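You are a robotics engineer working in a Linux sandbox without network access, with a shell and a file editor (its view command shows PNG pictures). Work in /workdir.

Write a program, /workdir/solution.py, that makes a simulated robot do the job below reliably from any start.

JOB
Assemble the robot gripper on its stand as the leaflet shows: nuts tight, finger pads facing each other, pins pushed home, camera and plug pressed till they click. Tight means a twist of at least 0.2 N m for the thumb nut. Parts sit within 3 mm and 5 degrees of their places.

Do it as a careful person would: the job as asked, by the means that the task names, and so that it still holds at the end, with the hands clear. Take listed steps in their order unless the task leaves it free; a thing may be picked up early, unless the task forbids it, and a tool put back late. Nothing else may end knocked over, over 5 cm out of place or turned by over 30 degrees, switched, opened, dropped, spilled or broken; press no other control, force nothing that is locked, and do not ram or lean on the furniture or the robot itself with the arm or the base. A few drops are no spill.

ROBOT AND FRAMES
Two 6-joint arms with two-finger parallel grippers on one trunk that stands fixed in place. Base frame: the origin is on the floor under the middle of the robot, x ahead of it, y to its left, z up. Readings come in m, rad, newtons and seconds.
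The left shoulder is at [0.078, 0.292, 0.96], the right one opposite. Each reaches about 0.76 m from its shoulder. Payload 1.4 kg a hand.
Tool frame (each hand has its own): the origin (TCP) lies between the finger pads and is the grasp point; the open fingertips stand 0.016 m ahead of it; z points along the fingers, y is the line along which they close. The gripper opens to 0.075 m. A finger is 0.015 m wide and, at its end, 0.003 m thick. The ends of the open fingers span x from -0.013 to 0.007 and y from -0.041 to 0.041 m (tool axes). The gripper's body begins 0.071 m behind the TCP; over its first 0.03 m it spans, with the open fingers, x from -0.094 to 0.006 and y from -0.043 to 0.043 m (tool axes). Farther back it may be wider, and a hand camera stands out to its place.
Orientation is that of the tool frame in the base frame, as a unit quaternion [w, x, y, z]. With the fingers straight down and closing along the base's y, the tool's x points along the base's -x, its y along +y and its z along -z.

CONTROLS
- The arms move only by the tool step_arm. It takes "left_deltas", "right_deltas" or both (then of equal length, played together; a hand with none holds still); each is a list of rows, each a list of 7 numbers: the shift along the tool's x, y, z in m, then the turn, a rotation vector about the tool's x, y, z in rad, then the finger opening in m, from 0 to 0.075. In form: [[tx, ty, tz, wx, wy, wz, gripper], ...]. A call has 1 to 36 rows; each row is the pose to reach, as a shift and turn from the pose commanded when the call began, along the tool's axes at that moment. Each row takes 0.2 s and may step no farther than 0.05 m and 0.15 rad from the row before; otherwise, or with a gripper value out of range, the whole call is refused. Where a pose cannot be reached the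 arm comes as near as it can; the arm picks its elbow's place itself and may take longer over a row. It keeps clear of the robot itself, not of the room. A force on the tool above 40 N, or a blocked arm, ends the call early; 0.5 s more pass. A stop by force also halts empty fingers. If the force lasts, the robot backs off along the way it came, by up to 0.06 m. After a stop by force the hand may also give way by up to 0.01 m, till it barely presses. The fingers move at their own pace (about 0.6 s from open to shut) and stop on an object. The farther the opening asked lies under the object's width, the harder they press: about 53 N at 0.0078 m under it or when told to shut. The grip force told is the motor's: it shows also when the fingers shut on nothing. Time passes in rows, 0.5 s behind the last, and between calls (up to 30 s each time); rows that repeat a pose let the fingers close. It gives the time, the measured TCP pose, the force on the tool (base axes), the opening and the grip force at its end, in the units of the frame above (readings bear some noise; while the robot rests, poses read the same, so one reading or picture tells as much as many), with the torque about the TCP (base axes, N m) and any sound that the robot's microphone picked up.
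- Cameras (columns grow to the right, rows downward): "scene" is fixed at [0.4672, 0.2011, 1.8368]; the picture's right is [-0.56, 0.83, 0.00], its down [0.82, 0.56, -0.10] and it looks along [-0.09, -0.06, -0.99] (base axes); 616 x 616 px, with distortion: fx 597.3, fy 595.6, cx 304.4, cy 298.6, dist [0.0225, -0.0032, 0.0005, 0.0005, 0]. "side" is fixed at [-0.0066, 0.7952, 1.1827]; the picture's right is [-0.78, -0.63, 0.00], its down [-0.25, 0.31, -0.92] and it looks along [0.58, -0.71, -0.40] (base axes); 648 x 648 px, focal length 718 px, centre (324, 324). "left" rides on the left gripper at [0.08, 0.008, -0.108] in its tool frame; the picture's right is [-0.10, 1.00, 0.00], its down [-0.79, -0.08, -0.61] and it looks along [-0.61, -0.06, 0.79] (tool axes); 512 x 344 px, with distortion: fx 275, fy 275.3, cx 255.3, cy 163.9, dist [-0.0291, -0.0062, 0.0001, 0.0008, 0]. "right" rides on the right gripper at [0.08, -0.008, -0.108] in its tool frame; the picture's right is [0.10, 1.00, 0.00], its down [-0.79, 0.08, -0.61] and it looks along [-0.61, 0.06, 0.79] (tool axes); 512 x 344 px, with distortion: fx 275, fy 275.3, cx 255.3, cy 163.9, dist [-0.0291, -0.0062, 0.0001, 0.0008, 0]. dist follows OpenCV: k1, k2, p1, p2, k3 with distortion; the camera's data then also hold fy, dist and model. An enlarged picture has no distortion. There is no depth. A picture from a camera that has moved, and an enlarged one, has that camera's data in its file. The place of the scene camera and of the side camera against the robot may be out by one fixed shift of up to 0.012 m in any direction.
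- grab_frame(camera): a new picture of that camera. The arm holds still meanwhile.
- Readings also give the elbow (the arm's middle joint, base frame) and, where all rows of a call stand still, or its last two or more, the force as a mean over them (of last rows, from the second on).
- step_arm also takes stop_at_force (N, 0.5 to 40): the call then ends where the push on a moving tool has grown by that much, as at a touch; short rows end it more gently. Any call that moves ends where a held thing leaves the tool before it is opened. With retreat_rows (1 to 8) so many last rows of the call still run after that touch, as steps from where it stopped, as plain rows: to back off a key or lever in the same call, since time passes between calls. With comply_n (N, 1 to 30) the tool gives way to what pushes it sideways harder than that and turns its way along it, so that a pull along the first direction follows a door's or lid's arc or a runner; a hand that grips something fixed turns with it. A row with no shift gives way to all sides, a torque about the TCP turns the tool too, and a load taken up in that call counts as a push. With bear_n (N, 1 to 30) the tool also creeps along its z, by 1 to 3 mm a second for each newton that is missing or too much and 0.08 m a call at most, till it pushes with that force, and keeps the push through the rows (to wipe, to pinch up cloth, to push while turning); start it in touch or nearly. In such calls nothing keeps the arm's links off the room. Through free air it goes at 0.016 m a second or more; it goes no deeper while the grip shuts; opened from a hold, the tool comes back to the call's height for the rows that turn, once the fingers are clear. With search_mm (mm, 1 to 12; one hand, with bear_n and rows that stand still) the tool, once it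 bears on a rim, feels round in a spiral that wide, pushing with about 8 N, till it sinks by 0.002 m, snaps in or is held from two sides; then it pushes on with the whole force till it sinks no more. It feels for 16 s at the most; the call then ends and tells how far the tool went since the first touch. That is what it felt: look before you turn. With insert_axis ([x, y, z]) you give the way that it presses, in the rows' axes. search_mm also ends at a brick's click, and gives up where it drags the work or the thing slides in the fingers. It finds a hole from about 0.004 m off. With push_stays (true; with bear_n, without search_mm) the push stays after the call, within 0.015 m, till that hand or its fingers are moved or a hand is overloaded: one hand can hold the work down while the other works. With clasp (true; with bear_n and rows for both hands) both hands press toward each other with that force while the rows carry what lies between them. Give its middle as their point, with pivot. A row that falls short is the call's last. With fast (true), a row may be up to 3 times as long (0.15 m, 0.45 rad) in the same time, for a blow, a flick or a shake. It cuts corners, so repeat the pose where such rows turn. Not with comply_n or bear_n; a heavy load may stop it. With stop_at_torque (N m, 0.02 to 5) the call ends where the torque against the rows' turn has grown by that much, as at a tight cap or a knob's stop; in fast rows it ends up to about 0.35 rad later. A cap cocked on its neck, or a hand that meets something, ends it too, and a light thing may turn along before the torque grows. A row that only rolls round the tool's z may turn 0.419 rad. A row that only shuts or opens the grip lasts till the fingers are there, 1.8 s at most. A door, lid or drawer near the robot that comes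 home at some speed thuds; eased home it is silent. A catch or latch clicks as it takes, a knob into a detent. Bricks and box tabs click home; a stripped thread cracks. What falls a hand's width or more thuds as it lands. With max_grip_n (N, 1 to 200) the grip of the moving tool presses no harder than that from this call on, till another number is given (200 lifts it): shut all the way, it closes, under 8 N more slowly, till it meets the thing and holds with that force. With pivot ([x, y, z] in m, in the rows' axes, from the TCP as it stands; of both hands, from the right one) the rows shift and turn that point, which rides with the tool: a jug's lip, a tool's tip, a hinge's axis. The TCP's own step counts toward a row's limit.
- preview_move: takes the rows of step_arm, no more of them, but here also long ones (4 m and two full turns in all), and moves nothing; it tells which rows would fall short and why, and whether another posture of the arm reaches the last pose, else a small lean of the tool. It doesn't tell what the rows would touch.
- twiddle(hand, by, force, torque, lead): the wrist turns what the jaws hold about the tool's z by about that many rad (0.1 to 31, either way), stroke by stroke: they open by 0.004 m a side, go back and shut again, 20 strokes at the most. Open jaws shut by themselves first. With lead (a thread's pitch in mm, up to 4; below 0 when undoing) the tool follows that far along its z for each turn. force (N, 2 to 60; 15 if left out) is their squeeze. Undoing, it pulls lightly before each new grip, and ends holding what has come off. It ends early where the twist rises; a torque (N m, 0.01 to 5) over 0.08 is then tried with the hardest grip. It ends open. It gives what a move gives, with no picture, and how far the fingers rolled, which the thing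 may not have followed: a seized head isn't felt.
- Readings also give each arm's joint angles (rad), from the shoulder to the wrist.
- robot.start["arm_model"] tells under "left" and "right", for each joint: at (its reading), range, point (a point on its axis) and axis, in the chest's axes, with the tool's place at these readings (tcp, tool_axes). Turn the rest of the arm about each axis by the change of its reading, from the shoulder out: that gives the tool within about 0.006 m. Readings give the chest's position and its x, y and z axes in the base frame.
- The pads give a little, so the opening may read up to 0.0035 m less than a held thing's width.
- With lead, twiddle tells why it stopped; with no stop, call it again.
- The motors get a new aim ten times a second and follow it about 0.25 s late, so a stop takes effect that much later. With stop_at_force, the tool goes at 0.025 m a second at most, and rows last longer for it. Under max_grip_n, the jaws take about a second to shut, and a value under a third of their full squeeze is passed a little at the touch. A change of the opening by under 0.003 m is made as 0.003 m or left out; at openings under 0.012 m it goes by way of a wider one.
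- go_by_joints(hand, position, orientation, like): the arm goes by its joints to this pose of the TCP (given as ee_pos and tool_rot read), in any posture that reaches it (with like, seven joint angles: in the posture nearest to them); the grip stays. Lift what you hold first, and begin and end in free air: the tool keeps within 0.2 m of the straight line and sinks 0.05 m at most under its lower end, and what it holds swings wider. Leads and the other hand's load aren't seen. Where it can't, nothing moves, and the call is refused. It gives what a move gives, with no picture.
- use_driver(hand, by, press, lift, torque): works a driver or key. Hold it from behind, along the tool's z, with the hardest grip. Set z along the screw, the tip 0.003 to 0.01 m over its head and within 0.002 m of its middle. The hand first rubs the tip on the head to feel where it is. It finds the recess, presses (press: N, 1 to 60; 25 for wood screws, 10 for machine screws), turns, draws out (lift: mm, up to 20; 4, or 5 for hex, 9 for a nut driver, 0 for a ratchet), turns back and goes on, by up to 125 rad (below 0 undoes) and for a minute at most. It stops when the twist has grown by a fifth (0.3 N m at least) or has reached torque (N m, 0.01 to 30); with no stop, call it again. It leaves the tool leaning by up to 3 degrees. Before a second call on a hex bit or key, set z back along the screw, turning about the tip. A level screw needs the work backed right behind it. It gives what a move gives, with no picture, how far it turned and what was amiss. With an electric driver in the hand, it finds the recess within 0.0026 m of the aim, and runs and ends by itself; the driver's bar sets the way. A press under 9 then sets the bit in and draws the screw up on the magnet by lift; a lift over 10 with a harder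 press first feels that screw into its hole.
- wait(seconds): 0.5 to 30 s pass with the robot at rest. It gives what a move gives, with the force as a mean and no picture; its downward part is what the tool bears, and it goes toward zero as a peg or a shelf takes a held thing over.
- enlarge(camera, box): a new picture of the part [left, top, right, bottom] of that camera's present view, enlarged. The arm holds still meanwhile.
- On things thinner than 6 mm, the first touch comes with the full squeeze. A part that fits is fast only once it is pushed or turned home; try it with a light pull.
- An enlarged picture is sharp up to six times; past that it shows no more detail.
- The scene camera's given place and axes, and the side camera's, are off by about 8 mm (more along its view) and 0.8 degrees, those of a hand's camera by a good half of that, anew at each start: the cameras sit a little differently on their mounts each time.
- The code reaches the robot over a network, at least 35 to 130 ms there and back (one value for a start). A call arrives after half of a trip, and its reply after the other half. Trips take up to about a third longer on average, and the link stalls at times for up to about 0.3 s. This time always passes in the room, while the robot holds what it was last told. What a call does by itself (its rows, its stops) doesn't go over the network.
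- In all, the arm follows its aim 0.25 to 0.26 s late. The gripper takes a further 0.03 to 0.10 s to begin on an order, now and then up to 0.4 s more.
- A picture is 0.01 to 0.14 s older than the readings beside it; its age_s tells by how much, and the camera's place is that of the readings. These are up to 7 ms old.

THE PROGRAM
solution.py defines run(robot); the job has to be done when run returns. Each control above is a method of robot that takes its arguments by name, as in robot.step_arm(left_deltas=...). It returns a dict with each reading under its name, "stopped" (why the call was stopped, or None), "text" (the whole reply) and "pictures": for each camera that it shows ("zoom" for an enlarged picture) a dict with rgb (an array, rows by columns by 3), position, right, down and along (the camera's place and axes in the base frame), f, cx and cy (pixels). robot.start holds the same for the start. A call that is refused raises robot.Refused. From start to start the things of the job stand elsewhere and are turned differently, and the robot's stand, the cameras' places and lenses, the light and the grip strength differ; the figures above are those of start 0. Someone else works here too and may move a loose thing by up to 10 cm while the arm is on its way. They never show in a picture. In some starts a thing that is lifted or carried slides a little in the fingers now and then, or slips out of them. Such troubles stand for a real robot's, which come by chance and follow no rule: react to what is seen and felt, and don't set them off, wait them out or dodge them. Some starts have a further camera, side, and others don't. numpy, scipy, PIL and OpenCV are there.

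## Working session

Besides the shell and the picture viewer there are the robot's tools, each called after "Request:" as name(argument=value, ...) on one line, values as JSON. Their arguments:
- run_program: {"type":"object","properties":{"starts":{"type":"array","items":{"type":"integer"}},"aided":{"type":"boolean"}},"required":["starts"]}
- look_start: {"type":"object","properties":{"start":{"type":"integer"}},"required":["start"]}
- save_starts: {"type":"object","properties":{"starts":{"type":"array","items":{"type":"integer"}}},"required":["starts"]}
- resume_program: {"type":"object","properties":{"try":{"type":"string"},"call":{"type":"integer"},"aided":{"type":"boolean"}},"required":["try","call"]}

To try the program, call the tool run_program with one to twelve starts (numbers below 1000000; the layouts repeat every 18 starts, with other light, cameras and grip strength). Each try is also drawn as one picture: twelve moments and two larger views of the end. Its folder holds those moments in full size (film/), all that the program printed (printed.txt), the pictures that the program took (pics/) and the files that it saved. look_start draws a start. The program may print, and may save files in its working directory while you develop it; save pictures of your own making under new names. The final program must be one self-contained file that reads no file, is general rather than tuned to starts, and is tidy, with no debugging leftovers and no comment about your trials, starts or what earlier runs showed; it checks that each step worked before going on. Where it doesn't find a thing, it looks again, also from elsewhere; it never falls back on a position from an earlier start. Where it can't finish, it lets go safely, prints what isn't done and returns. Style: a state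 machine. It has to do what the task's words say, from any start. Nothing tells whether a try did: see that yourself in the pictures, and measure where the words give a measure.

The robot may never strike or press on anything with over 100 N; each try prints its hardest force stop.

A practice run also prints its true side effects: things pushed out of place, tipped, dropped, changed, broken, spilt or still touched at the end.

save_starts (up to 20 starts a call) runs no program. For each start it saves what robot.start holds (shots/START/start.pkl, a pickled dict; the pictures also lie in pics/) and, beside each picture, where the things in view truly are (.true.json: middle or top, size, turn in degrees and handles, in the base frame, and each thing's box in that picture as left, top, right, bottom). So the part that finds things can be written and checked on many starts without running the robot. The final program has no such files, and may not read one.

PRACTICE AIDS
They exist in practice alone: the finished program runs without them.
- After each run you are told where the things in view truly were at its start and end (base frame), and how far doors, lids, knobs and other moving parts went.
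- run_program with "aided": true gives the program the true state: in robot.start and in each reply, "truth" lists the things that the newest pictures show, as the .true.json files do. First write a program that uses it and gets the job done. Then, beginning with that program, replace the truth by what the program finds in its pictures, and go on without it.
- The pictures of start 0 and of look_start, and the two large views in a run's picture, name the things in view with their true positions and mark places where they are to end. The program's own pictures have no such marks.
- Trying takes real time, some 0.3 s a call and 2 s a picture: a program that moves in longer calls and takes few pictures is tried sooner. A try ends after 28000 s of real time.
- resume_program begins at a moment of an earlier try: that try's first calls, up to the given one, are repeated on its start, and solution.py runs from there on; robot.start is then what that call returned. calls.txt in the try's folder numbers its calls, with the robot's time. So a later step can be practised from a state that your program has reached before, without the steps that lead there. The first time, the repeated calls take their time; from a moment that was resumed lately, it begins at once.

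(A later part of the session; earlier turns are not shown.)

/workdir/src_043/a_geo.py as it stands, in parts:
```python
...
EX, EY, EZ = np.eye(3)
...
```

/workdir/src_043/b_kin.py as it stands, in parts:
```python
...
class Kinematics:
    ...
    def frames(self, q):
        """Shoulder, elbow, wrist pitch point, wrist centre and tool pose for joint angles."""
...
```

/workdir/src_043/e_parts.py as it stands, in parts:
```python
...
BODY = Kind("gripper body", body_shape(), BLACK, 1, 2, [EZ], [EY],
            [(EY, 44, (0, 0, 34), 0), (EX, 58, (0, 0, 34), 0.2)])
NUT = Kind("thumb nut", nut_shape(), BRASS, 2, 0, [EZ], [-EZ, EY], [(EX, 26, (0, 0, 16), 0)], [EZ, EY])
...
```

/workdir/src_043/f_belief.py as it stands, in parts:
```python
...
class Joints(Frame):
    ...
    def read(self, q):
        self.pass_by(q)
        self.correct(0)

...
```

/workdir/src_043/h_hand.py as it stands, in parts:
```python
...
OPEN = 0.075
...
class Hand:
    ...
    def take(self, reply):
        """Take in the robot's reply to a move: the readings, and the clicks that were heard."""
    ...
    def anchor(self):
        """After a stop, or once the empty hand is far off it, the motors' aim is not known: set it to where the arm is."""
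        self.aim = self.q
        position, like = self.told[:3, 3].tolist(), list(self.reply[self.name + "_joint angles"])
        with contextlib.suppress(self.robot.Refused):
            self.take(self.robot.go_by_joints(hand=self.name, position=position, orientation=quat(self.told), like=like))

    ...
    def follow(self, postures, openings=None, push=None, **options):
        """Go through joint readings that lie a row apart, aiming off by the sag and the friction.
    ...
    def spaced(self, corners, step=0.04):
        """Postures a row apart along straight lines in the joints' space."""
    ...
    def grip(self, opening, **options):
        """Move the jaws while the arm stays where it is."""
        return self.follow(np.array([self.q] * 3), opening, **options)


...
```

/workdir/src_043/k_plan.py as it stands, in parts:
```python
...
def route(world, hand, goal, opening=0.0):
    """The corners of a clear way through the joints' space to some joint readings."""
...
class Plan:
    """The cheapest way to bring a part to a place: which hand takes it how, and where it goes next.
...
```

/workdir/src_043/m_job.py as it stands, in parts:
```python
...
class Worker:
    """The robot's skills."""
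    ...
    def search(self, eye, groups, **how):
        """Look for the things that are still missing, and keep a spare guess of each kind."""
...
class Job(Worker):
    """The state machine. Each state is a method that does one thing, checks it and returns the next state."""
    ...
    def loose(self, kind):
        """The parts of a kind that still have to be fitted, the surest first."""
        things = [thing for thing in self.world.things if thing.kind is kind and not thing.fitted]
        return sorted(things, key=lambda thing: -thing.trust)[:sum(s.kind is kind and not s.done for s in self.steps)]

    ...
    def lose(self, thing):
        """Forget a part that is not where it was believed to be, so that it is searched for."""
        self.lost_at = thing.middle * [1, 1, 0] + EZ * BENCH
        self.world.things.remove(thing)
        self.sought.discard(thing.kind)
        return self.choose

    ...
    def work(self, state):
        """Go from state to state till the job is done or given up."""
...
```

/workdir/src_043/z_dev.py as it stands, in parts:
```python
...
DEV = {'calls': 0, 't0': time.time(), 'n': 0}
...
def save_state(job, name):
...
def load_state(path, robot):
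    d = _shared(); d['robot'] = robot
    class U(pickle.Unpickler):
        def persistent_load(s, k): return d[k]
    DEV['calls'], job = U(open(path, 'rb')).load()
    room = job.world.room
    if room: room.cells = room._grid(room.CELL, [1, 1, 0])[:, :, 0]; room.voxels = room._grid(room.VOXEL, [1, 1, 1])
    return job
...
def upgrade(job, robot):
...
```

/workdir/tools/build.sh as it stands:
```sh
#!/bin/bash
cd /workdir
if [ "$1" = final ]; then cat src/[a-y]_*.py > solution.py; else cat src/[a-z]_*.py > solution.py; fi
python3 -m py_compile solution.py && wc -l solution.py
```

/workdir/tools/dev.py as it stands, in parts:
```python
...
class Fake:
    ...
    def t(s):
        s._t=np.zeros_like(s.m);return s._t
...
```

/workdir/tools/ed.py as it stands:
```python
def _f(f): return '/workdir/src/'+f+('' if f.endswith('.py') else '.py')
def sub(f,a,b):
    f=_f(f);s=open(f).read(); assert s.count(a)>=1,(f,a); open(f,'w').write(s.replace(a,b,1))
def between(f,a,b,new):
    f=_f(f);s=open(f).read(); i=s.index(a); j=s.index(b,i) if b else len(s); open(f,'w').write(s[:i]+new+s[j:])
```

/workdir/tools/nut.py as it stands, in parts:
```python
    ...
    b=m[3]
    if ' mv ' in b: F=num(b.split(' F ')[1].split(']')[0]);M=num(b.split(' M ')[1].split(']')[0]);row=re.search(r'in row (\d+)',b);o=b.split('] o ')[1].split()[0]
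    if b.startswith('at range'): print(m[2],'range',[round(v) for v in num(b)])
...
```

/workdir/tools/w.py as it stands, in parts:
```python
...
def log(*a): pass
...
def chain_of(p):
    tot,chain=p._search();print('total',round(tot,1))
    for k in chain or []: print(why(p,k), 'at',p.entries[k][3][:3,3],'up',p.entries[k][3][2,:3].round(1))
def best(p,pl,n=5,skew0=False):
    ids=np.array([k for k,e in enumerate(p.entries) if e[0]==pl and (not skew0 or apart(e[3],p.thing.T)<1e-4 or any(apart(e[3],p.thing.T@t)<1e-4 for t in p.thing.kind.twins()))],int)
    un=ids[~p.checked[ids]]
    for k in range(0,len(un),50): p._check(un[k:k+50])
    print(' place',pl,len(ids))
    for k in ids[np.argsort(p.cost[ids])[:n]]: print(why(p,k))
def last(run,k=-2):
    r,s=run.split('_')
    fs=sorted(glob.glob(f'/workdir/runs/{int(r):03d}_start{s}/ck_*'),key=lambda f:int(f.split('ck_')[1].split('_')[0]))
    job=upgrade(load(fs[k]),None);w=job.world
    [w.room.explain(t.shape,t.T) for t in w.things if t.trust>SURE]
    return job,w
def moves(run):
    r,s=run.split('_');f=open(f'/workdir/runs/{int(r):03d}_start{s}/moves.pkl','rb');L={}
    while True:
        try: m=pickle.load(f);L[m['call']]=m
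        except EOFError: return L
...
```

Request:
run_program(starts=[142])

```text
start 142: the program ran to its end; ended at 292 s after 432 calls; force stops 0; side effects: none; picture: runs/045_start142/film.png
truly, at the start (base frame, m): spacer plate middle [0.417, 0.162, 0.726], turned -85.0 degrees; camera bracket middle [0.46, -0.239, 0.725], turned -101.0 degrees; gripper body middle [0.503, 0.18, 0.753], turned -100.0 degrees; padded finger middle [0.55, 0.045, 0.754], turned 149.0 degrees; lock pin middle [0.555, -0.127, 0.727], turned -96.0 degrees; padded finger middle [0.555, 0.282, 0.754], turned -23.0 degrees; lock pin middle [0.576, -0.221, 0.727], turned -96.0 degrees; thumb nut middle [0.382, -0.046, 0.733], turned 111.0 degrees; thumb nut middle [0.421, -0.112, 0.733], turned -126.0 degrees; wrist camera middle [0.443, 0.029, 0.736], turned 5.0 degrees; link plug middle [0.665, -0.298, 0.727], turned 51.0 degrees; water bottle middle [0.53, 0.55, 0.95], turned -90.0 degrees; shock cradle middle [0.44, -0.405, 0.74], turned -90.0 degrees; headphones middle [0.58, 0.57, 1.259], turned -110.0 degrees; calculator middle [0.53, 0.75, 0.858], turned -100.0 degrees; battery middle [0.55, -0.393, 0.749], turned -90.0 degrees
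truly, at the end (base frame, m): spacer plate middle [0.535, -0.04, 0.768], turned -90.0 degrees; camera bracket middle [0.508, -0.04, 0.779], turned -90.0 degrees; gripper body middle [0.535, -0.04, 0.817], turned -90.0 degrees; padded finger middle [0.363, 0.049, 0.754], turned -150.0 degrees; lock pin middle [0.555, -0.127, 0.727], turned -96.0 degrees; padded finger middle [0.555, 0.282, 0.754], turned -23.0 degrees; lock pin middle [0.576, -0.221, 0.727], turned -96.0 degrees; thumb nut middle [0.382, -0.046, 0.733], turned 111.0 degrees; thumb nut middle [0.421, -0.112, 0.733], turned -126.0 degrees; wrist camera middle [0.398, -0.083, 0.74], turned -150.0 degrees; link plug middle [0.665, -0.298, 0.727], turned 51.0 degrees; leaflet middle [0.68, -0.036, 0.867], turned -91.0 degrees; battery middle [0.55, -0.393, 0.749], turned -90.0 degrees; shock cradle middle [0.44, -0.405, 0.74], turned -90.0 degrees; stem middle [0.43, -0.485, 0.744], turned -90.0 degrees; pop shield middle [0.55, -0.459, 0.812], turned -90.0 degrees
Mishap in take: the wrist camera has left the hand
The spacer plate is in its seat.
The camera bracket is in its seat.
The gripper body is in its seat.
Not done: the thumb nut is not fitted.
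Not done: the thumb nut is not fitted.
Not done: the padded finger is not fitted.
Not done: the padded finger is not fitted.
Not done: the lock pin is not fitted.
Not done: the lock pin is not fitted.
Not done: the wrist camera is not fitted.
Not done: the link plug is not fitted.
```

```bash
cd /workdir; ls runs/045_start142 | grep ck_; grep "PLAN" runs/045_start142/log.txt | cut -c1-150; cat > exp.py <<'E'
f=sorted(glob.glob('/workdir/runs/045_start142/ck_*choose*'),key=lambda f:int(f.split('ck_')[1].split('_')[0]))[-2]
job=upgrade(load_state(f,robot),robot)
for h in job.world.hands:
    h.take(robot._r.wait(seconds=0.5)); h.asked=OPEN; h.anchor()
job.hand=None
job.lose(job.loose(BODY)[0])
c0=DEV['calls']
DEV['until']=lambda j,s: j.mishaps>8 or j.steps[3].done or DEV['calls']>c0+500
job.work(job.choose)
save_state(job,'end')
E
```

```text
ck_162_choose.pkl
ck_210_choose.pkl
ck_241_choose.pkl
ck_261_choose.pkl
ck_295_choose.pkl
ck_343_choose.pkl
ck_387_choose.pkl
ck_432_choose.pkl
ck_432_end.pkl
[177|185] PLAN padded finger left 5.5 False take [ 0.434 -0.257 -0.863] leave [ 0.435  0.247 -0.866] [0.395 0.042 0.72 ]
[220|245] PLAN wrist camera right 9.0 False take [-0.173  0.747 -0.641] leave [-0.317  0.559 -0.766] [ 0.423 -0.089  0.729]
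[270|308] PLAN wrist camera right 8.2 False take [-0.148  0.751 -0.644] leave [-0.317  0.559 -0.766] [ 0.423 -0.089  0.729]
[306|348] PLAN spacer plate right 4.3 True take [-0.019  0.345 -0.938] leave [ 0.004  0.342 -0.94 ] [ 0.563 -0.049  0.762]
[351|389] PLAN camera bracket right 2.5 True take [ 0.17  -0.034 -0.985] leave [ 0.174 -0.002 -0.985] [ 0.563 -0.049  0.774]
[393|426] PLAN gripper body left 0.6 True take [ 0.634 -0.116 -0.764] leave [ 0.643 -0.007 -0.766] [ 0.563 -0.049  0.784]
```

Request:
resume_program(try="runs/044_start142", call=776)

```text
start 142: the program ran to its end; ended at 737 s after 565 calls; force stops 0; side effects: none; picture: runs/046_start142/film.png
truly, at the start (base frame, m): spacer plate middle [0.417, 0.162, 0.726], turned -85.0 degrees; camera bracket middle [0.46, -0.239, 0.725], turned -101.0 degrees; gripper body middle [0.503, 0.18, 0.753], turned -100.0 degrees; padded finger middle [0.55, 0.045, 0.754], turned 149.0 degrees; lock pin middle [0.555, -0.127, 0.727], turned -96.0 degrees; padded finger middle [0.555, 0.282, 0.754], turned -23.0 degrees; lock pin middle [0.576, -0.221, 0.727], turned -96.0 degrees; thumb nut middle [0.382, -0.046, 0.733], turned 111.0 degrees; thumb nut middle [0.421, -0.112, 0.733], turned -126.0 degrees; wrist camera middle [0.443, 0.029, 0.736], turned 5.0 degrees; link plug middle [0.665, -0.298, 0.727], turned 51.0 degrees; water bottle middle [0.53, 0.55, 0.95], turned -90.0 degrees; shock cradle middle [0.44, -0.405, 0.74], turned -90.0 degrees; headphones middle [0.58, 0.57, 1.259], turned -110.0 degrees; calculator middle [0.53, 0.75, 0.858], turned -100.0 degrees; battery middle [0.55, -0.393, 0.749], turned -90.0 degrees
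truly, at the end (base frame, m): spacer plate middle [0.535, -0.04, 0.768], turned -90.0 degrees; camera bracket middle [0.508, -0.04, 0.779], turned -90.0 degrees; gripper body middle [0.532, 0.171, 0.745], turned -97.0 degrees; padded finger middle [0.363, 0.049, 0.754], turned -150.0 degrees; lock pin middle [0.555, -0.127, 0.727], turned -96.0 degrees; padded finger middle [0.555, 0.282, 0.754], turned -23.0 degrees; lock pin middle [0.576, -0.221, 0.727], turned -96.0 degrees; thumb nut middle [0.382, -0.046, 0.733], turned 111.0 degrees; thumb nut middle [0.421, -0.112, 0.733], turned -126.0 degrees; wrist camera middle [0.396, -0.087, 0.74], turned -148.0 degrees; link plug middle [0.665, -0.298, 0.727], turned 51.0 degrees; leaflet middle [0.68, -0.036, 0.867], turned -91.0 degrees; shock cradle middle [0.44, -0.405, 0.74], turned -90.0 degrees; battery middle [0.55, -0.393, 0.749], turned -90.0 degrees; water bottle middle [0.53, 0.55, 0.95], turned -90.0 degrees; pop shield middle [0.55, -0.459, 0.812], turned -90.0 degrees
Not done: the gripper body is not fitted.
Not done: the thumb nut is not fitted.
Not done: the thumb nut is not fitted.
Not done: the padded finger is not fitted.
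Not done: the padded finger is not fitted.
Not done: the lock pin is not fitted.
Not done: the lock pin is not fitted.
Not done: the wrist camera is not fitted.
Not done: the link plug is not fitted.
```

```bash
cd /workdir; grep -n "STATE\|PLAN\|cand\|examine\|body" runs/046_start142/log.txt | cut -c1-170 | head -40; cat src/g_fit.py | sed -n 95,173p; grep -n "class Kind" -A50 src/e_parts.py | head -48
```

```text
3:[389|302] STATE choose
14:[402|312] cand scene 
15:[402|312] STATE find
16:[405|319] cand scene body 0.55 [0.562 0.162]
17:[405|319]   fit#11 scene body13 sup 0.62 like 0.77 shown 744 sur 0 z2.6 d [ 0.1  0.3 -0.1 -0.   0.3  0.9] sd 22.2 8.7
23:[411|327] examine gripper body 0.59 sur 8 0.58 [ 0.1 -0.1  0.1  0.3 -0.  -0.2]
24:[411|327]   fit#14 left body13 sup 0.63 like 0.91 shown 748 sur 8 z2.3 d [-0.1 -0.   0.1 -0.2 -0.3 -0.8] sd 2.2 0.4
25:[411|327] STATE choose
35:[423|336] cand scene 
43:[430|342]   fit#29 left body13 sup 0.72 like 0.97 shown 798 sur 7 z2.5 d [-0.2 -0.1 -0.4 -0.3 -0.2 -0.2] sd 0.5 0.3
44:[431|343] examine gripper body 0.73 sur 2 0.73 [-0.   0.1 -0.1  0.1 -0.1 -0.1]
45:[431|343]   fit#30 left body13 sup 0.72 like 0.97 shown 798 sur 2 z2.5 d [-0.1  0.2 -0.3 -0.1 -0.1 -0.1] sd 0.3 0.2
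46:[431|343] STATE choose
57:[444|356] cand scene 
62:[449|360]   fit#43 left body13 sup 0.56 like 0.92 shown 740 sur 2 z2.4 d [-0.4  0.1 -0.   0.1  0.1 -0. ] sd 0.4 0.2
63:[449|361] examine gripper body 0.54 sur 1 0.53 [ 0.1 -0.   0.1  0.4  0.  -0.1]
64:[449|361]   fit#44 left body13 sup 0.57 like 0.92 shown 740 sur 1 z2.4 d [-0.2  0.1 -0.   0.   0.  -0.1] sd 0.3 0.2
65:[449|361] STATE choose
75:[460|372] cand scene 
85:[469|381]   fit#61 left body13 sup 0.71 like 0.93 shown 706 sur 4 z1.9 d [ 0.2 -0.1  0.4 -0.1  0.   0.1] sd 0.5 0.2
86:[469|382] examine gripper body 0.68 sur 1 0.70 [ 0.1  0.1  0.   0.  -0.   0.2]
87:[469|382]   fit#62 left body13 sup 0.71 like 0.93 shown 706 sur 1 z1.9 d [ 0.1  0.1  0.2 -0.1  0.   0.1] sd 0.3 0.2
88:[469|382] STATE choose
99:[482|393] cand scene 
107:[489|401]   fit#78 left body13 sup 0.71 like 0.97 shown 798 sur 4 z2.5 d [-0.3  0.4 -0.5 -0.1 -0.  -0. ] sd 0.3 0.2
108:[490|402] examine gripper body 0.73 sur 2 0.73 [-0.   0.2 -0.1  0.1 -0.1 -0.1]
109:[490|402]   fit#79 left body13 sup 0.72 like 0.97 shown 798 sur 2 z2.5 d [-0.2  0.2 -0.4 -0.  -0.  -0. ] sd 0.2 0.1
110:[490|402] STATE choose
121:[503|413] cand scene 
126:[508|417]   fit#92 left body13 sup 0.58 like 0.95 shown 740 sur 2 z2.4 d [-0.4  0.3 -0.1  0.1  0.1 -0. ] sd 0.4 0.2
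127:[508|418] examine gripper body 0.55 sur 1 0.54 [ 0.1 -0.   0.1  0.5  0.1 -0.1]
128:[508|418]   fit#93 left body13 sup 0.58 like 0.93 shown 740 sur 1 z2.4 d [-0.2  0.2 -0.1  0.   0.  -0. ] sd 0.3 0.1
129:[508|418] STATE choose
139:[519|427] cand scene 
149:[528|436]   fit#110 left body13 sup 0.70 like 0.93 shown 712 sur 2 z1.9 d [ 0.2  0.1  0.2 -0.   0.   0.1] sd 0.4 0.2
150:[529|437] examine gripper body 0.68 sur 0 0.59 [-0.3  1.3 -1.1  3.6  0.  -0.2]
151:[529|437]   fit#111 left body13 sup 0.70 like 0.93 shown 712 sur 1 z1.9 d [ 0.1  0.1  0.1 -0.   0.   0. ] sd 0.3 0.1
152:[529|437] STATE choose
163:[542|447] cand scene 
171:[549|455]   fit#127 left body13 sup 0.72 like 0.98 shown 798 sur 1 z2.6 d [-0.1  0.2 -0.3 -0.1 -0.  -0. ] sd 0.3 0.1
        blur = 0.06 * MM + 0.15 / self.sight.scale
        middle = self.sight.X.mean(0)
        view = middle - self.sight.eye
        bias = np.zeros((6, 6))
        bias[:3, :3] = np.eye(3) * blur ** 2 + np.outer(view, view) * ((blur / radius) ** 2 + 0.001 ** 2)
        bias[3:, 3:] = np.eye(3) * ((1.5 * blur / radius) ** 2 + 0.001 ** 2)
        A = adjoint(pose(middle))
        self.bias = A @ bias @ A.T
        soften = np.linalg.inv(np.eye(6) + H @ self.bias)
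        return soften @ H, soften @ g


def at_rest(kind, T, shift, turn, rise=0.2, tilt=0.3):
    """The covariance of a pose T that is doubtful along the bench (mm, degrees) and far less so out of it."""
    A = adjoint(inv(T) @ pose(apply(T, kind.middle)))
    return A @ spread([shift, shift, rise], [tilt, tilt, turn]) @ A.T


def laid_flat(kind, T):
    """The pose at rest on the bench that is nearest to T."""
    up = max(kind.rests + kind.rare_rests, key=lambda axis: axis @ T[2, :3])
    turn = T[:3, :3] @ kind.resting(up, 0, (0, 0))[:3, :3].T
    return kind.resting(up, heading(turn[:, 0]), apply(T, kind.middle))


def hunt(picture, camera, kind, spot, reach, blockers, thorough=False, rise=0.0, lean=False):
    """The best fit of a resting thing of this kind within about `reach` mm of a spot; `camera` is the camera's pose.

    A thorough hunt also tries the rarer ways to rest; with `lean` the thing may lean on something.
    """
    blockers = in_the_way(blockers, apply(inv(camera), spot), kind.radius + reach * MM)
    camera = pose(-EZ * rise) @ camera
    shrink = coarseness(kind.radius * picture.f / np.linalg.norm(camera[:3, 3] - [*spot[:2], BENCH]) * 1.2)
    tries = []
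    for up in kind.rests + kind.rare_rests * thorough:
        upright = abs(up[2]) == 1
        count = 1 if upright and kind.spin == 0 else 30 // (kind.spin if upright else 1)
        for yaw in np.arange(count) * 12 * DEG:
            T = kind.resting(up, yaw, spot)
            score, M = slide(picture, kind.shape, inv(camera) @ T, at_rest(kind, T, reach / 2, 0.1), blockers, shrink)
            tries.append((score, laid_flat(kind, camera @ M)))
    tries.sort(key=lambda entry: -entry[0])

    def fit(T, *doubt):
        return Fit(picture, kind.shape, inv(camera) @ T, at_rest(kind, T, 6, 12, *doubt), blockers, inv(camera) @ T)

    tried = []
    for score, T in tries:
        if len(tried) < 4 + 2 * thorough and score > 0.7 * tries[0][0] > 0:
            tried += [T] * all(angle(inv(T) @ other) > 20 * DEG for other in tried)
    fits = sorted((fit(T, 0.8, 0.5) for T in tried), key=lambda entry: -entry.merit)
    if lean and fits and fits[0].merit < 0.6:
        for T in [camera @ flat.M for flat in fits[:3]]:
            for tilt in (0 * EX, EX, -EX, EY, -EY):
                leaning = fit(turned(tilt * 14 * DEG, apply(T, kind.middle)) @ T, 5, 8)
                foot = apply(camera @ leaning.M, kind.shape.cloud)[:, 2].min()
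                fits += [leaning] * bool(leaning.merit > fits[0].merit + 0.1 and foot > BENCH - 3 * MM)
    return max(fits, key=lambda entry: entry.merit, default=None)


def on_plane(picture, camera, uv, height):
    """Where the rays of some pixels meet a level plane; those that don't are sent far away."""
    rays = picture.ray(uv) @ camera[:3, :3].T
    return camera[:3, 3] + rays * (height - camera[2, 3]) / np.minimum(rays[..., 2:], -0.05)


def likely_spots(picture, camera, kind, region, rise):
    """Spots where something of this kind's size and colour stands out, best first; `region` tells where to look."""
    scale = picture.f / max((camera[2, 3] - BENCH) / max(-camera[2, 2], 0.5), 0.05)
    size = np.sort(kind.size)[1] * scale * (0.3 if kind.radius > 0.05 else 0.25)
    maps = picture.maps(1)[:, BORDER:-BORDER, BORDER:-BORDER]
    height = apply(kind.resting(kind.rests[0], 0, (0, 0)), kind.middle)[2] + rise
    spots = on_plane(picture, camera, np.stack(np.meshgrid(*map(np.arange, picture.size)), -1), height)
    hue = {WHITE: 0.3, METAL: 0.3, BLACK: 1.5}.get(kind.colour, 2.5)
    mixed = ((1 - maps[TABLE] + hue * maps[kind.colour]) / (1 + hue) * region(spots)).astype(np.float32)
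    response = cv2.GaussianBlur(mixed, (0, 0), size) - cv2.GaussianBlur(mixed, (0, 0), 2.5 * size)
    response *= cv2.GaussianBlur(maps[TABLE], (0, 0), 0.03 * scale) > 0.12
    peaks = (response == cv2.dilate(response, np.ones((2 * int(2 * size) + 3,) * 2))) & (response > 0.03)
    return spots[peaks][np.argsort(-response[peaks])]
9:class Kind:
10-    """One kind of part: its shape, the axes that can point up at rest, and where it can be gripped.
11-
12-    `spin` tells how many turns about its z leave it looking the same (0: it is round). A grip is the closing
13-    axis, the width there (mm), the middle of the grip (mm) and how much less it is liked.
14-    """
15-
16-    def __init__(self, name, shape, colour, count, spin, rests, rare_rests=(), grips=(), set_downs=()):
17-        self.name, self.shape, self.colour, self.count, self.spin = name, shape, colour, count, spin
18-        self.rests, self.rare_rests, self.grips = list(rests), list(rare_rests), list(grips)
19-        self.set_downs = list(set_downs or rests)
20-        low, high = shape.cloud.min(0), shape.cloud.max(0)
21-        self.middle, self.size = (low + high) / 2, high - low
22-        self.radius = np.linalg.norm(self.size) / 2
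23-
24-    def resting(self, up, yaw, spot):
25-        """The pose on the bench with the axis `up` upward and the middle over `spot`."""
26-        tip = np.cross(up, EZ)
27-        R = rot(EZ * yaw) @ rot(unit(tip) * math.acos(up[2]) if tip.any() else EX * math.acos(up[2]))
28-        middle = R @ self.middle
29-        return pose([spot[0] - middle[0], spot[1] - middle[1], BENCH - (self.shape.cloud @ R[2]).min()], R)
30-
31-    def twins(self):
32-        """The turns about its z that change nothing."""
33-        count = self.spin or 24
34-        return [turned(EZ * 2 * math.pi * k / count) for k in range(count)]
35-
36-
37-PLATE = dict(ends=(0.3, 1), creases=(0, 1, 0))
38-
39-
40-def stand_shape():
41-    shape = Shape(1.5).box((110, 80, 6), (0, 0, 3), BLACK, fillet=0.8, ends=(0.5, 1))
42-    for x, y in ((1, 1), (1, -1), (-1, 1), (-1, -1)):
43-        shape.hole(7.5, (46.2 * x, 31 * y, 6.2), METAL, dark_inside=False)
44-    shape.rod(57.5, 6, 25, BLACK, ends=(0, 0.5))
45-    shape.box((140, 43.8, 9.8), (0, 0, 36.9), METAL, fillet=0.6, ends=(0.6, 1), creases=(0, 0.6, 0))
46-    for x in (-57, 57):
47-        shape.rod(5.8, 41.8, 83.7, METAL, at=(x, 0), fillet=1.2, ends=(0, 1))
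48-    return shape
49-
50-
51-def spacer_shape():
52-    shape = Shape(1.5).box((140, 44, 12), (0, 0, 6), WHITE, 6.4, 0.4, **PLATE)
53-    return shape.hole(6, (-57, 0, 11.2), WHITE).hole(6, (57, 0, 11.2), WHITE)
54-
55-
56-def bracket_shape():
```

```bash
cd /workdir; export OMP_NUM_THREADS=1; cat > /tmp/a.py <<'E'
exec(open('/workdir/tools/w.py').read())
job,w=last('46_142',3)
step=job.steps[3];t=job.loose(BODY)[0];print(t.T,t.middle,t.trust)
for o in w.things: 
    if np.linalg.norm(o.middle-t.middle)<0.15: print(o.kind.name,o.middle,o.trust)
p=Plan(w,t,step);chain_of(p);best(p,0,6);best(p,1,3)
print(len(p.places))
G=p.grasps
print([ (round(math.degrees(math.atan2(g[1,2],-g[2,2]))), round(w_*1e3)) for g,w_ in zip(G.pose,G.width) if abs(g[0,1])>.9 and g[0,1]>0][::3])
E
python3 /tmp/a.py | cut -c1-400
```

```text
[[ 0.138 -0.078  0.987  0.529]
 [ 0.99   0.01  -0.138  0.167]
 [ 0.001  0.997  0.079  0.743]
 [ 0.     0.     0.     1.   ]] [0.561 0.162 0.745] 1.0210982152880397
tray [0.613 0.151 0.725] 1.3498167769587937
padded finger [0.586 0.274 0.754] 0.9171775334345773
gripper body [0.561 0.162 0.745] 1.0210982152880397
total inf
 place 0 458
   pl0 left cost 0.1 g 0.2 z [ 0.25 -0.03 -0.97] room 0.34 hard 16.3 tray pile 141.0 top 11.4
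   pl0 left cost 0.1 g 0.2 z [ 0.25 -0.03 -0.97] room 0.34 hard 16.3 tray pile 141.0 top 11.4
   pl0 left cost 0.1 g 0.2 z [ 0.25 -0.03 -0.97] room 0.34 hard 18.3 tray pile 141.0 top 14.3
   pl0 left cost 0.1 g 0.2 z [ 0.25 -0.03 -0.97] room 0.34 hard 18.3 tray pile 141.0 top 14.3
   pl0 left cost 0.2 g 0.2 z [ 0.41 -0.06 -0.91] room 0.50 hard 15.4 tray pile 141.0 top 11.2
   pl0 left cost 0.2 g 0.2 z [ 0.41 -0.06 -0.91] room 0.50 hard 15.4 tray pile 141.0 top 11.2
 place 1 260
   pl1 right cost 0.2 g 0.0 z [ 0.01  0.64 -0.77] room 0.25 hard 20.2 camera bracket pile 104.6 top 84.2
   pl1 right cost 0.2 g 0.0 z [ 0.01  0.64 -0.77] room 0.25 hard 20.2 camera bracket pile 104.6 top 84.2
   pl1 right cost 0.2 g 0.0 z [ 0.01  0.64 -0.77] room 0.25 hard 22.5 camera bracket pile 102.6 top 86.5
128
[(0, 58), (0, 58), (10, 58), (10, 58), (20, 58), (30, 58), (30, 58), (40, 58), (40, 58), (50, 58), (60, 58), (60, 58), (70, 58), (70, 58), (80, 58), (90, 58), (-130, 58), (-130, 58), (-120, 58), (-110, 58), (-110, 58), (-100, 58), (-100, 58), (-90, 58), (-80, 58), (-80, 58), (-70, 58), (-70, 58), (-60, 58), (-50, 58), (-50, 58), (-40, 58), (-40, 58), (-30, 58), (-20, 58), (-20, 58), (-10, 58), (-1
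```

```bash
cd /workdir; export OMP_NUM_THREADS=1; python3 - <<'E'
exec(open('/workdir/tools/ed.py').read())
sub('e_parts',"[(EY, 44, (0, 0, 34), 0), (EX, 58, (0, 0, 34), 0.2)])","[(EY, 44, (0, 0, 34), 0), (EX, 58, (0, 0, 34), 0.2)], [EZ, EY])")
E
cat > /tmp/a.py <<'E'
exec(open('/workdir/tools/w.py').read())
job,w=last('46_142',3)
step=job.steps[3];t=job.loose(BODY)[0]
t0=time.time();p=Plan(w,t,step);chain_of(p);print(time.time()-t0)
E
python3 /tmp/a.py | cut -c1-200; for f in runs/0[34]*/log.txt; do grep -B1 "MISHAP.*left the hand" $f | grep -v "^--" | paste - - | sed -E 's/\[[0-9|]+\] +//; s/\[[^]]*\]//g; s/  +/ /g; s/; the commanded.*MISHAP/ |/; s/stops so far.*MISHAP/|/' | cut -c1-170 | sed "s|^|${f:5:13} |"; done | tail -30
```

```text
total 5.2
   pl0 left cost 0.1 g 0.2 z [ 0.25 -0.03 -0.97] room 0.34 hard 16.3 tray pile 141.0 top 11.4 at [0.529 0.167 0.743] up [0.  1.  0.1]
   pl59 left cost 2.3 g 0.2 z [-0.09 -0.15 -0.98] room 0.23 hard 6.6 room pile 141.0 top 8.2 at [0.452 0.229 0.742] up [0. 1. 0.]
   pl59 left cost 2.2 g 0.2 z [ 0.25  0.43 -0.87] room 0.42 hard 11.8 padded finger pile 141.0 top 8.2 at [0.452 0.229 0.742] up [ 0. -1.  0.]
   pl1 left cost 0.6 g 0.2 z [ 0.87 -0.01 -0.5 ] room 0.33 hard 18.8 stand pile 141.0 top 57.3 at [ 0.563 -0.049  0.784] up [-0.  0.  1.]
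2.0280747413635254
035_start24/l mv r 26 F M o 0.0 36.0 STOP stopped in row 16 (right hand): the held thing left the tool | the camera bracket has left the hand
035_start25/l mv l 5 F M o 0.0 45.3 STOP stopped in row 5 (left hand): the held thing left the tool | the spacer plate has left the hand
035_start26/l mv l 5 F M o 0.0 40.9 STOP stopped in row 5 (left hand): the force on the tool passed its limit at 60 N (the readings are from after the stop) | the thumb nut has left th
035_start27/l mv l 10 {'stop_at_torque': 0.3} F M o 0.0 40.0 STOP stopped in row 10 (left hand): the held thing left the tool | the thumb nut has left the hand
036_start42/l mv l 9 F M o 0.0 40.7 STOP stopped in row 8 (left hand): the held thing left the tool | the thumb nut has left the hand
038_start46/l go_by_joints r 0 {'hand': 'right', 'position': , 'orientation': , 'like': } F M o 0.0 37.4 	 MISHAP the camera bracket has left the hand
038_start46/l go_by_joints r 0 {'hand': 'right', 'position': , 'orientation': , 'like': } F M o 0.0 43.4 	 MISHAP the thumb nut has left the hand
038_start47/l go_by_joints r 0 {'hand': 'right', 'position': , 'orientation': , 'like': } F M o 0.0 36.5 	 MISHAP the thumb nut has left the hand
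038_start49/l go_by_joints l 0 {'hand': 'left', 'position': , 'orientation': , 'like': } F M o 0.0 40.9 	 MISHAP the padded finger has left the hand
039_start55/l go_by_joints r 0 {'hand': 'right', 'position': , 'orientation': , 'like': } F M o 0.0 42.8 	 MISHAP the thumb nut has left the hand
039_start60/l go_by_joints l 0 {'hand': 'left', 'position': , 'orientation': , 'like': } F M o 0.0 40.1 	 MISHAP the thumb nut has left the hand
039_start60/l go_by_joints r 0 {'hand': 'right', 'position': , 'orientation': , 'like': } F M o 0.0 38.5 | the link plug has left the hand
039_start67/l go_by_joints r 0 {'hand': 'right', 'position': , 'orientation': , 'like': } F M o 0.0 25.4 	 MISHAP the thumb nut has left the hand
039_start69/l go_by_joints l 0 {'hand': 'left', 'position': , 'orientation': , 'like': } F M o 0.0 45.0 	 MISHAP the gripper body has left the hand
040_start74/l go_by_joints l 0 {'hand': 'left', 'position': , 'orientation': , 'like': } F M o 0.0 28.7 	 MISHAP the wrist camera has left the hand
043_start111/ go_by_joints r 0 {'hand': 'right', 'position': , 'orientation': , 'like': } F M o 0.0 45.9 	 MISHAP the camera bracket has left the hand 
045_start142/ go_by_joints r 0 {'hand': 'right', 'position': , 'orientation': , 'like': } F M o 0.0 37.8 	 MISHAP the wrist camera has left the hand 
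```

```bash
cd /workdir; export OMP_NUM_THREADS=1; cat > /tmp/a.py <<'E'
exec(open('/workdir/tools/w.py').read())
job,w=last('46_142',3)
import re
for f in sorted(glob.glob('/workdir/runs/0[34]*/log.txt')):
    r,s=re.search(r'(\d+)_start(\d+)',f).groups()
    if int(r)<38: continue
    L=open(f).read().split('\n')
    hits=[l for l in L if 'held thing left' in l and 'MISHAP' not in l]
    if not hits: continue
    M=moves(f'{int(r)}_{s}')
    for l in hits:
        c=int(l[1:l.index('|')]);cs=sorted(k for k in M if k<=c+1);m=M[cs[-1]];h=w.hands[m['hand']=='right']
        g=next(k for k in cs[-2::-1] if M[k]['o']>M[cs[-2]]['o']+0.003)
        g=cs[cs.index(g)+1]
        P=[h.kinematics.frames(M[k]['q'])[-1][:3,3] for k in (g,cs[-1])]
        name=next(x for x in L[L.index(l):] if 'MISHAP' in x).split('MISHAP')[1][:22]
        print(r,s,name,re.search(r'mv . (\d+)',l).group(1),re.search(r'row (\d+)',l).group(1),'moved',(P[1]-P[0]).round(3))
E
python3 /tmp/a.py
```

```text
Traceback (most recent call last):
  File "/tmp/a.py", line 13, in <module>
    g=next(k for k in cs[-2::-1] if M[k]['o']>M[cs[-2]]['o']+0.003)
StopIteration
```

```bash
cd /workdir; for f in runs/03[89]*/log.txt runs/04*/log.txt; do grep -A1 "STOP.*held thing left" $f | grep -v "^--" | paste - - | sed -E "s/^.*mv (. [0-9]+) .*row ([0-9]+).*'position': \[([-0-9.]{1,5})[0-9]*, ([-0-9.]{1,5})[0-9]*, ([-0-9.]{1,5}).*/\1 row \2 at \3 \4 \5/" | cut -c1-100 | sed "s|^|${f:5:12} |"; done
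```

```text
038_start46/ r 5 row 5 at 0.351 -0.17 0.774
038_start46/ r 6 row 6 at 0.386 0.001 0.784
038_start47/ r 11 row 4 at 0.450 0.021 0.800
038_start49/ l 5 row 5 at 0.375 0.221 0.778
038_start51/ l 5 row 5 at 0.465 0.238 0.793
039_start55/ r 5 row 5 at 0.570 -0.00 0.781
039_start60/ l 17 row 5 at 0.390 -0.07 0.882
039_start60/ r 19 row 14 at 0.403 -0.17 0.862
039_start67/ r 9 row 5 at 0.424 -0.02 0.880
039_start69/ l 28 row 16 at 0.445 0.110 0.894
040_start74/ l 23 row 4 at 0.404 -0.05 0.880
043_start111 r 5 row 5 at 0.444 -0.20 0.771
045_start142 r 5 row 5 at 0.441 0.018 0.781
```

```bash
cd /workdir; cat > tools/exp_drop.py <<'E'
import random
rnd=random.Random(int(abs(robot.start['left_ee_pos'][0])*1e5))
seen={}
def travel(s,hand,q,opening=None,_t=Worker.travel):
    t=hand.held
    if t and hand is s.hand and seen.get(t.kind,0)<t.kind.count and rnd.random()<0.45:
        seen[t.kind]=seen.get(t.kind,0)+1
        rows=hand.spaced(route(s.world,hand,q,0))
        k=rnd.randrange(0,min(len(rows),16)+1)
        if k: hand.follow(rows[:k])
        log('DROP',t.kind.name,'row',k,'of',len(rows),'at',t.middle)
        hand.follow(np.array([hand.q]*2),min(hand.opening+0.008,OPEN),push=0)
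        hand.follow(np.array([hand.q]*2),push=0)
        hand.grip(0,push=0)
        return _t(s,hand,q,opening)
    return _t(s,hand,q,opening)
Worker.travel=travel
job=Job(robot)
DEV['until']=lambda j,s: j.mishaps>16 or DEV['calls']>3000 or time.time()-DEV['t0']>6000
job.work(job.find_stand)
save_state(job,'end')
E
cp tools/exp_drop.py exp.py; tools/build.sh
```

```text
2947 solution.py
```

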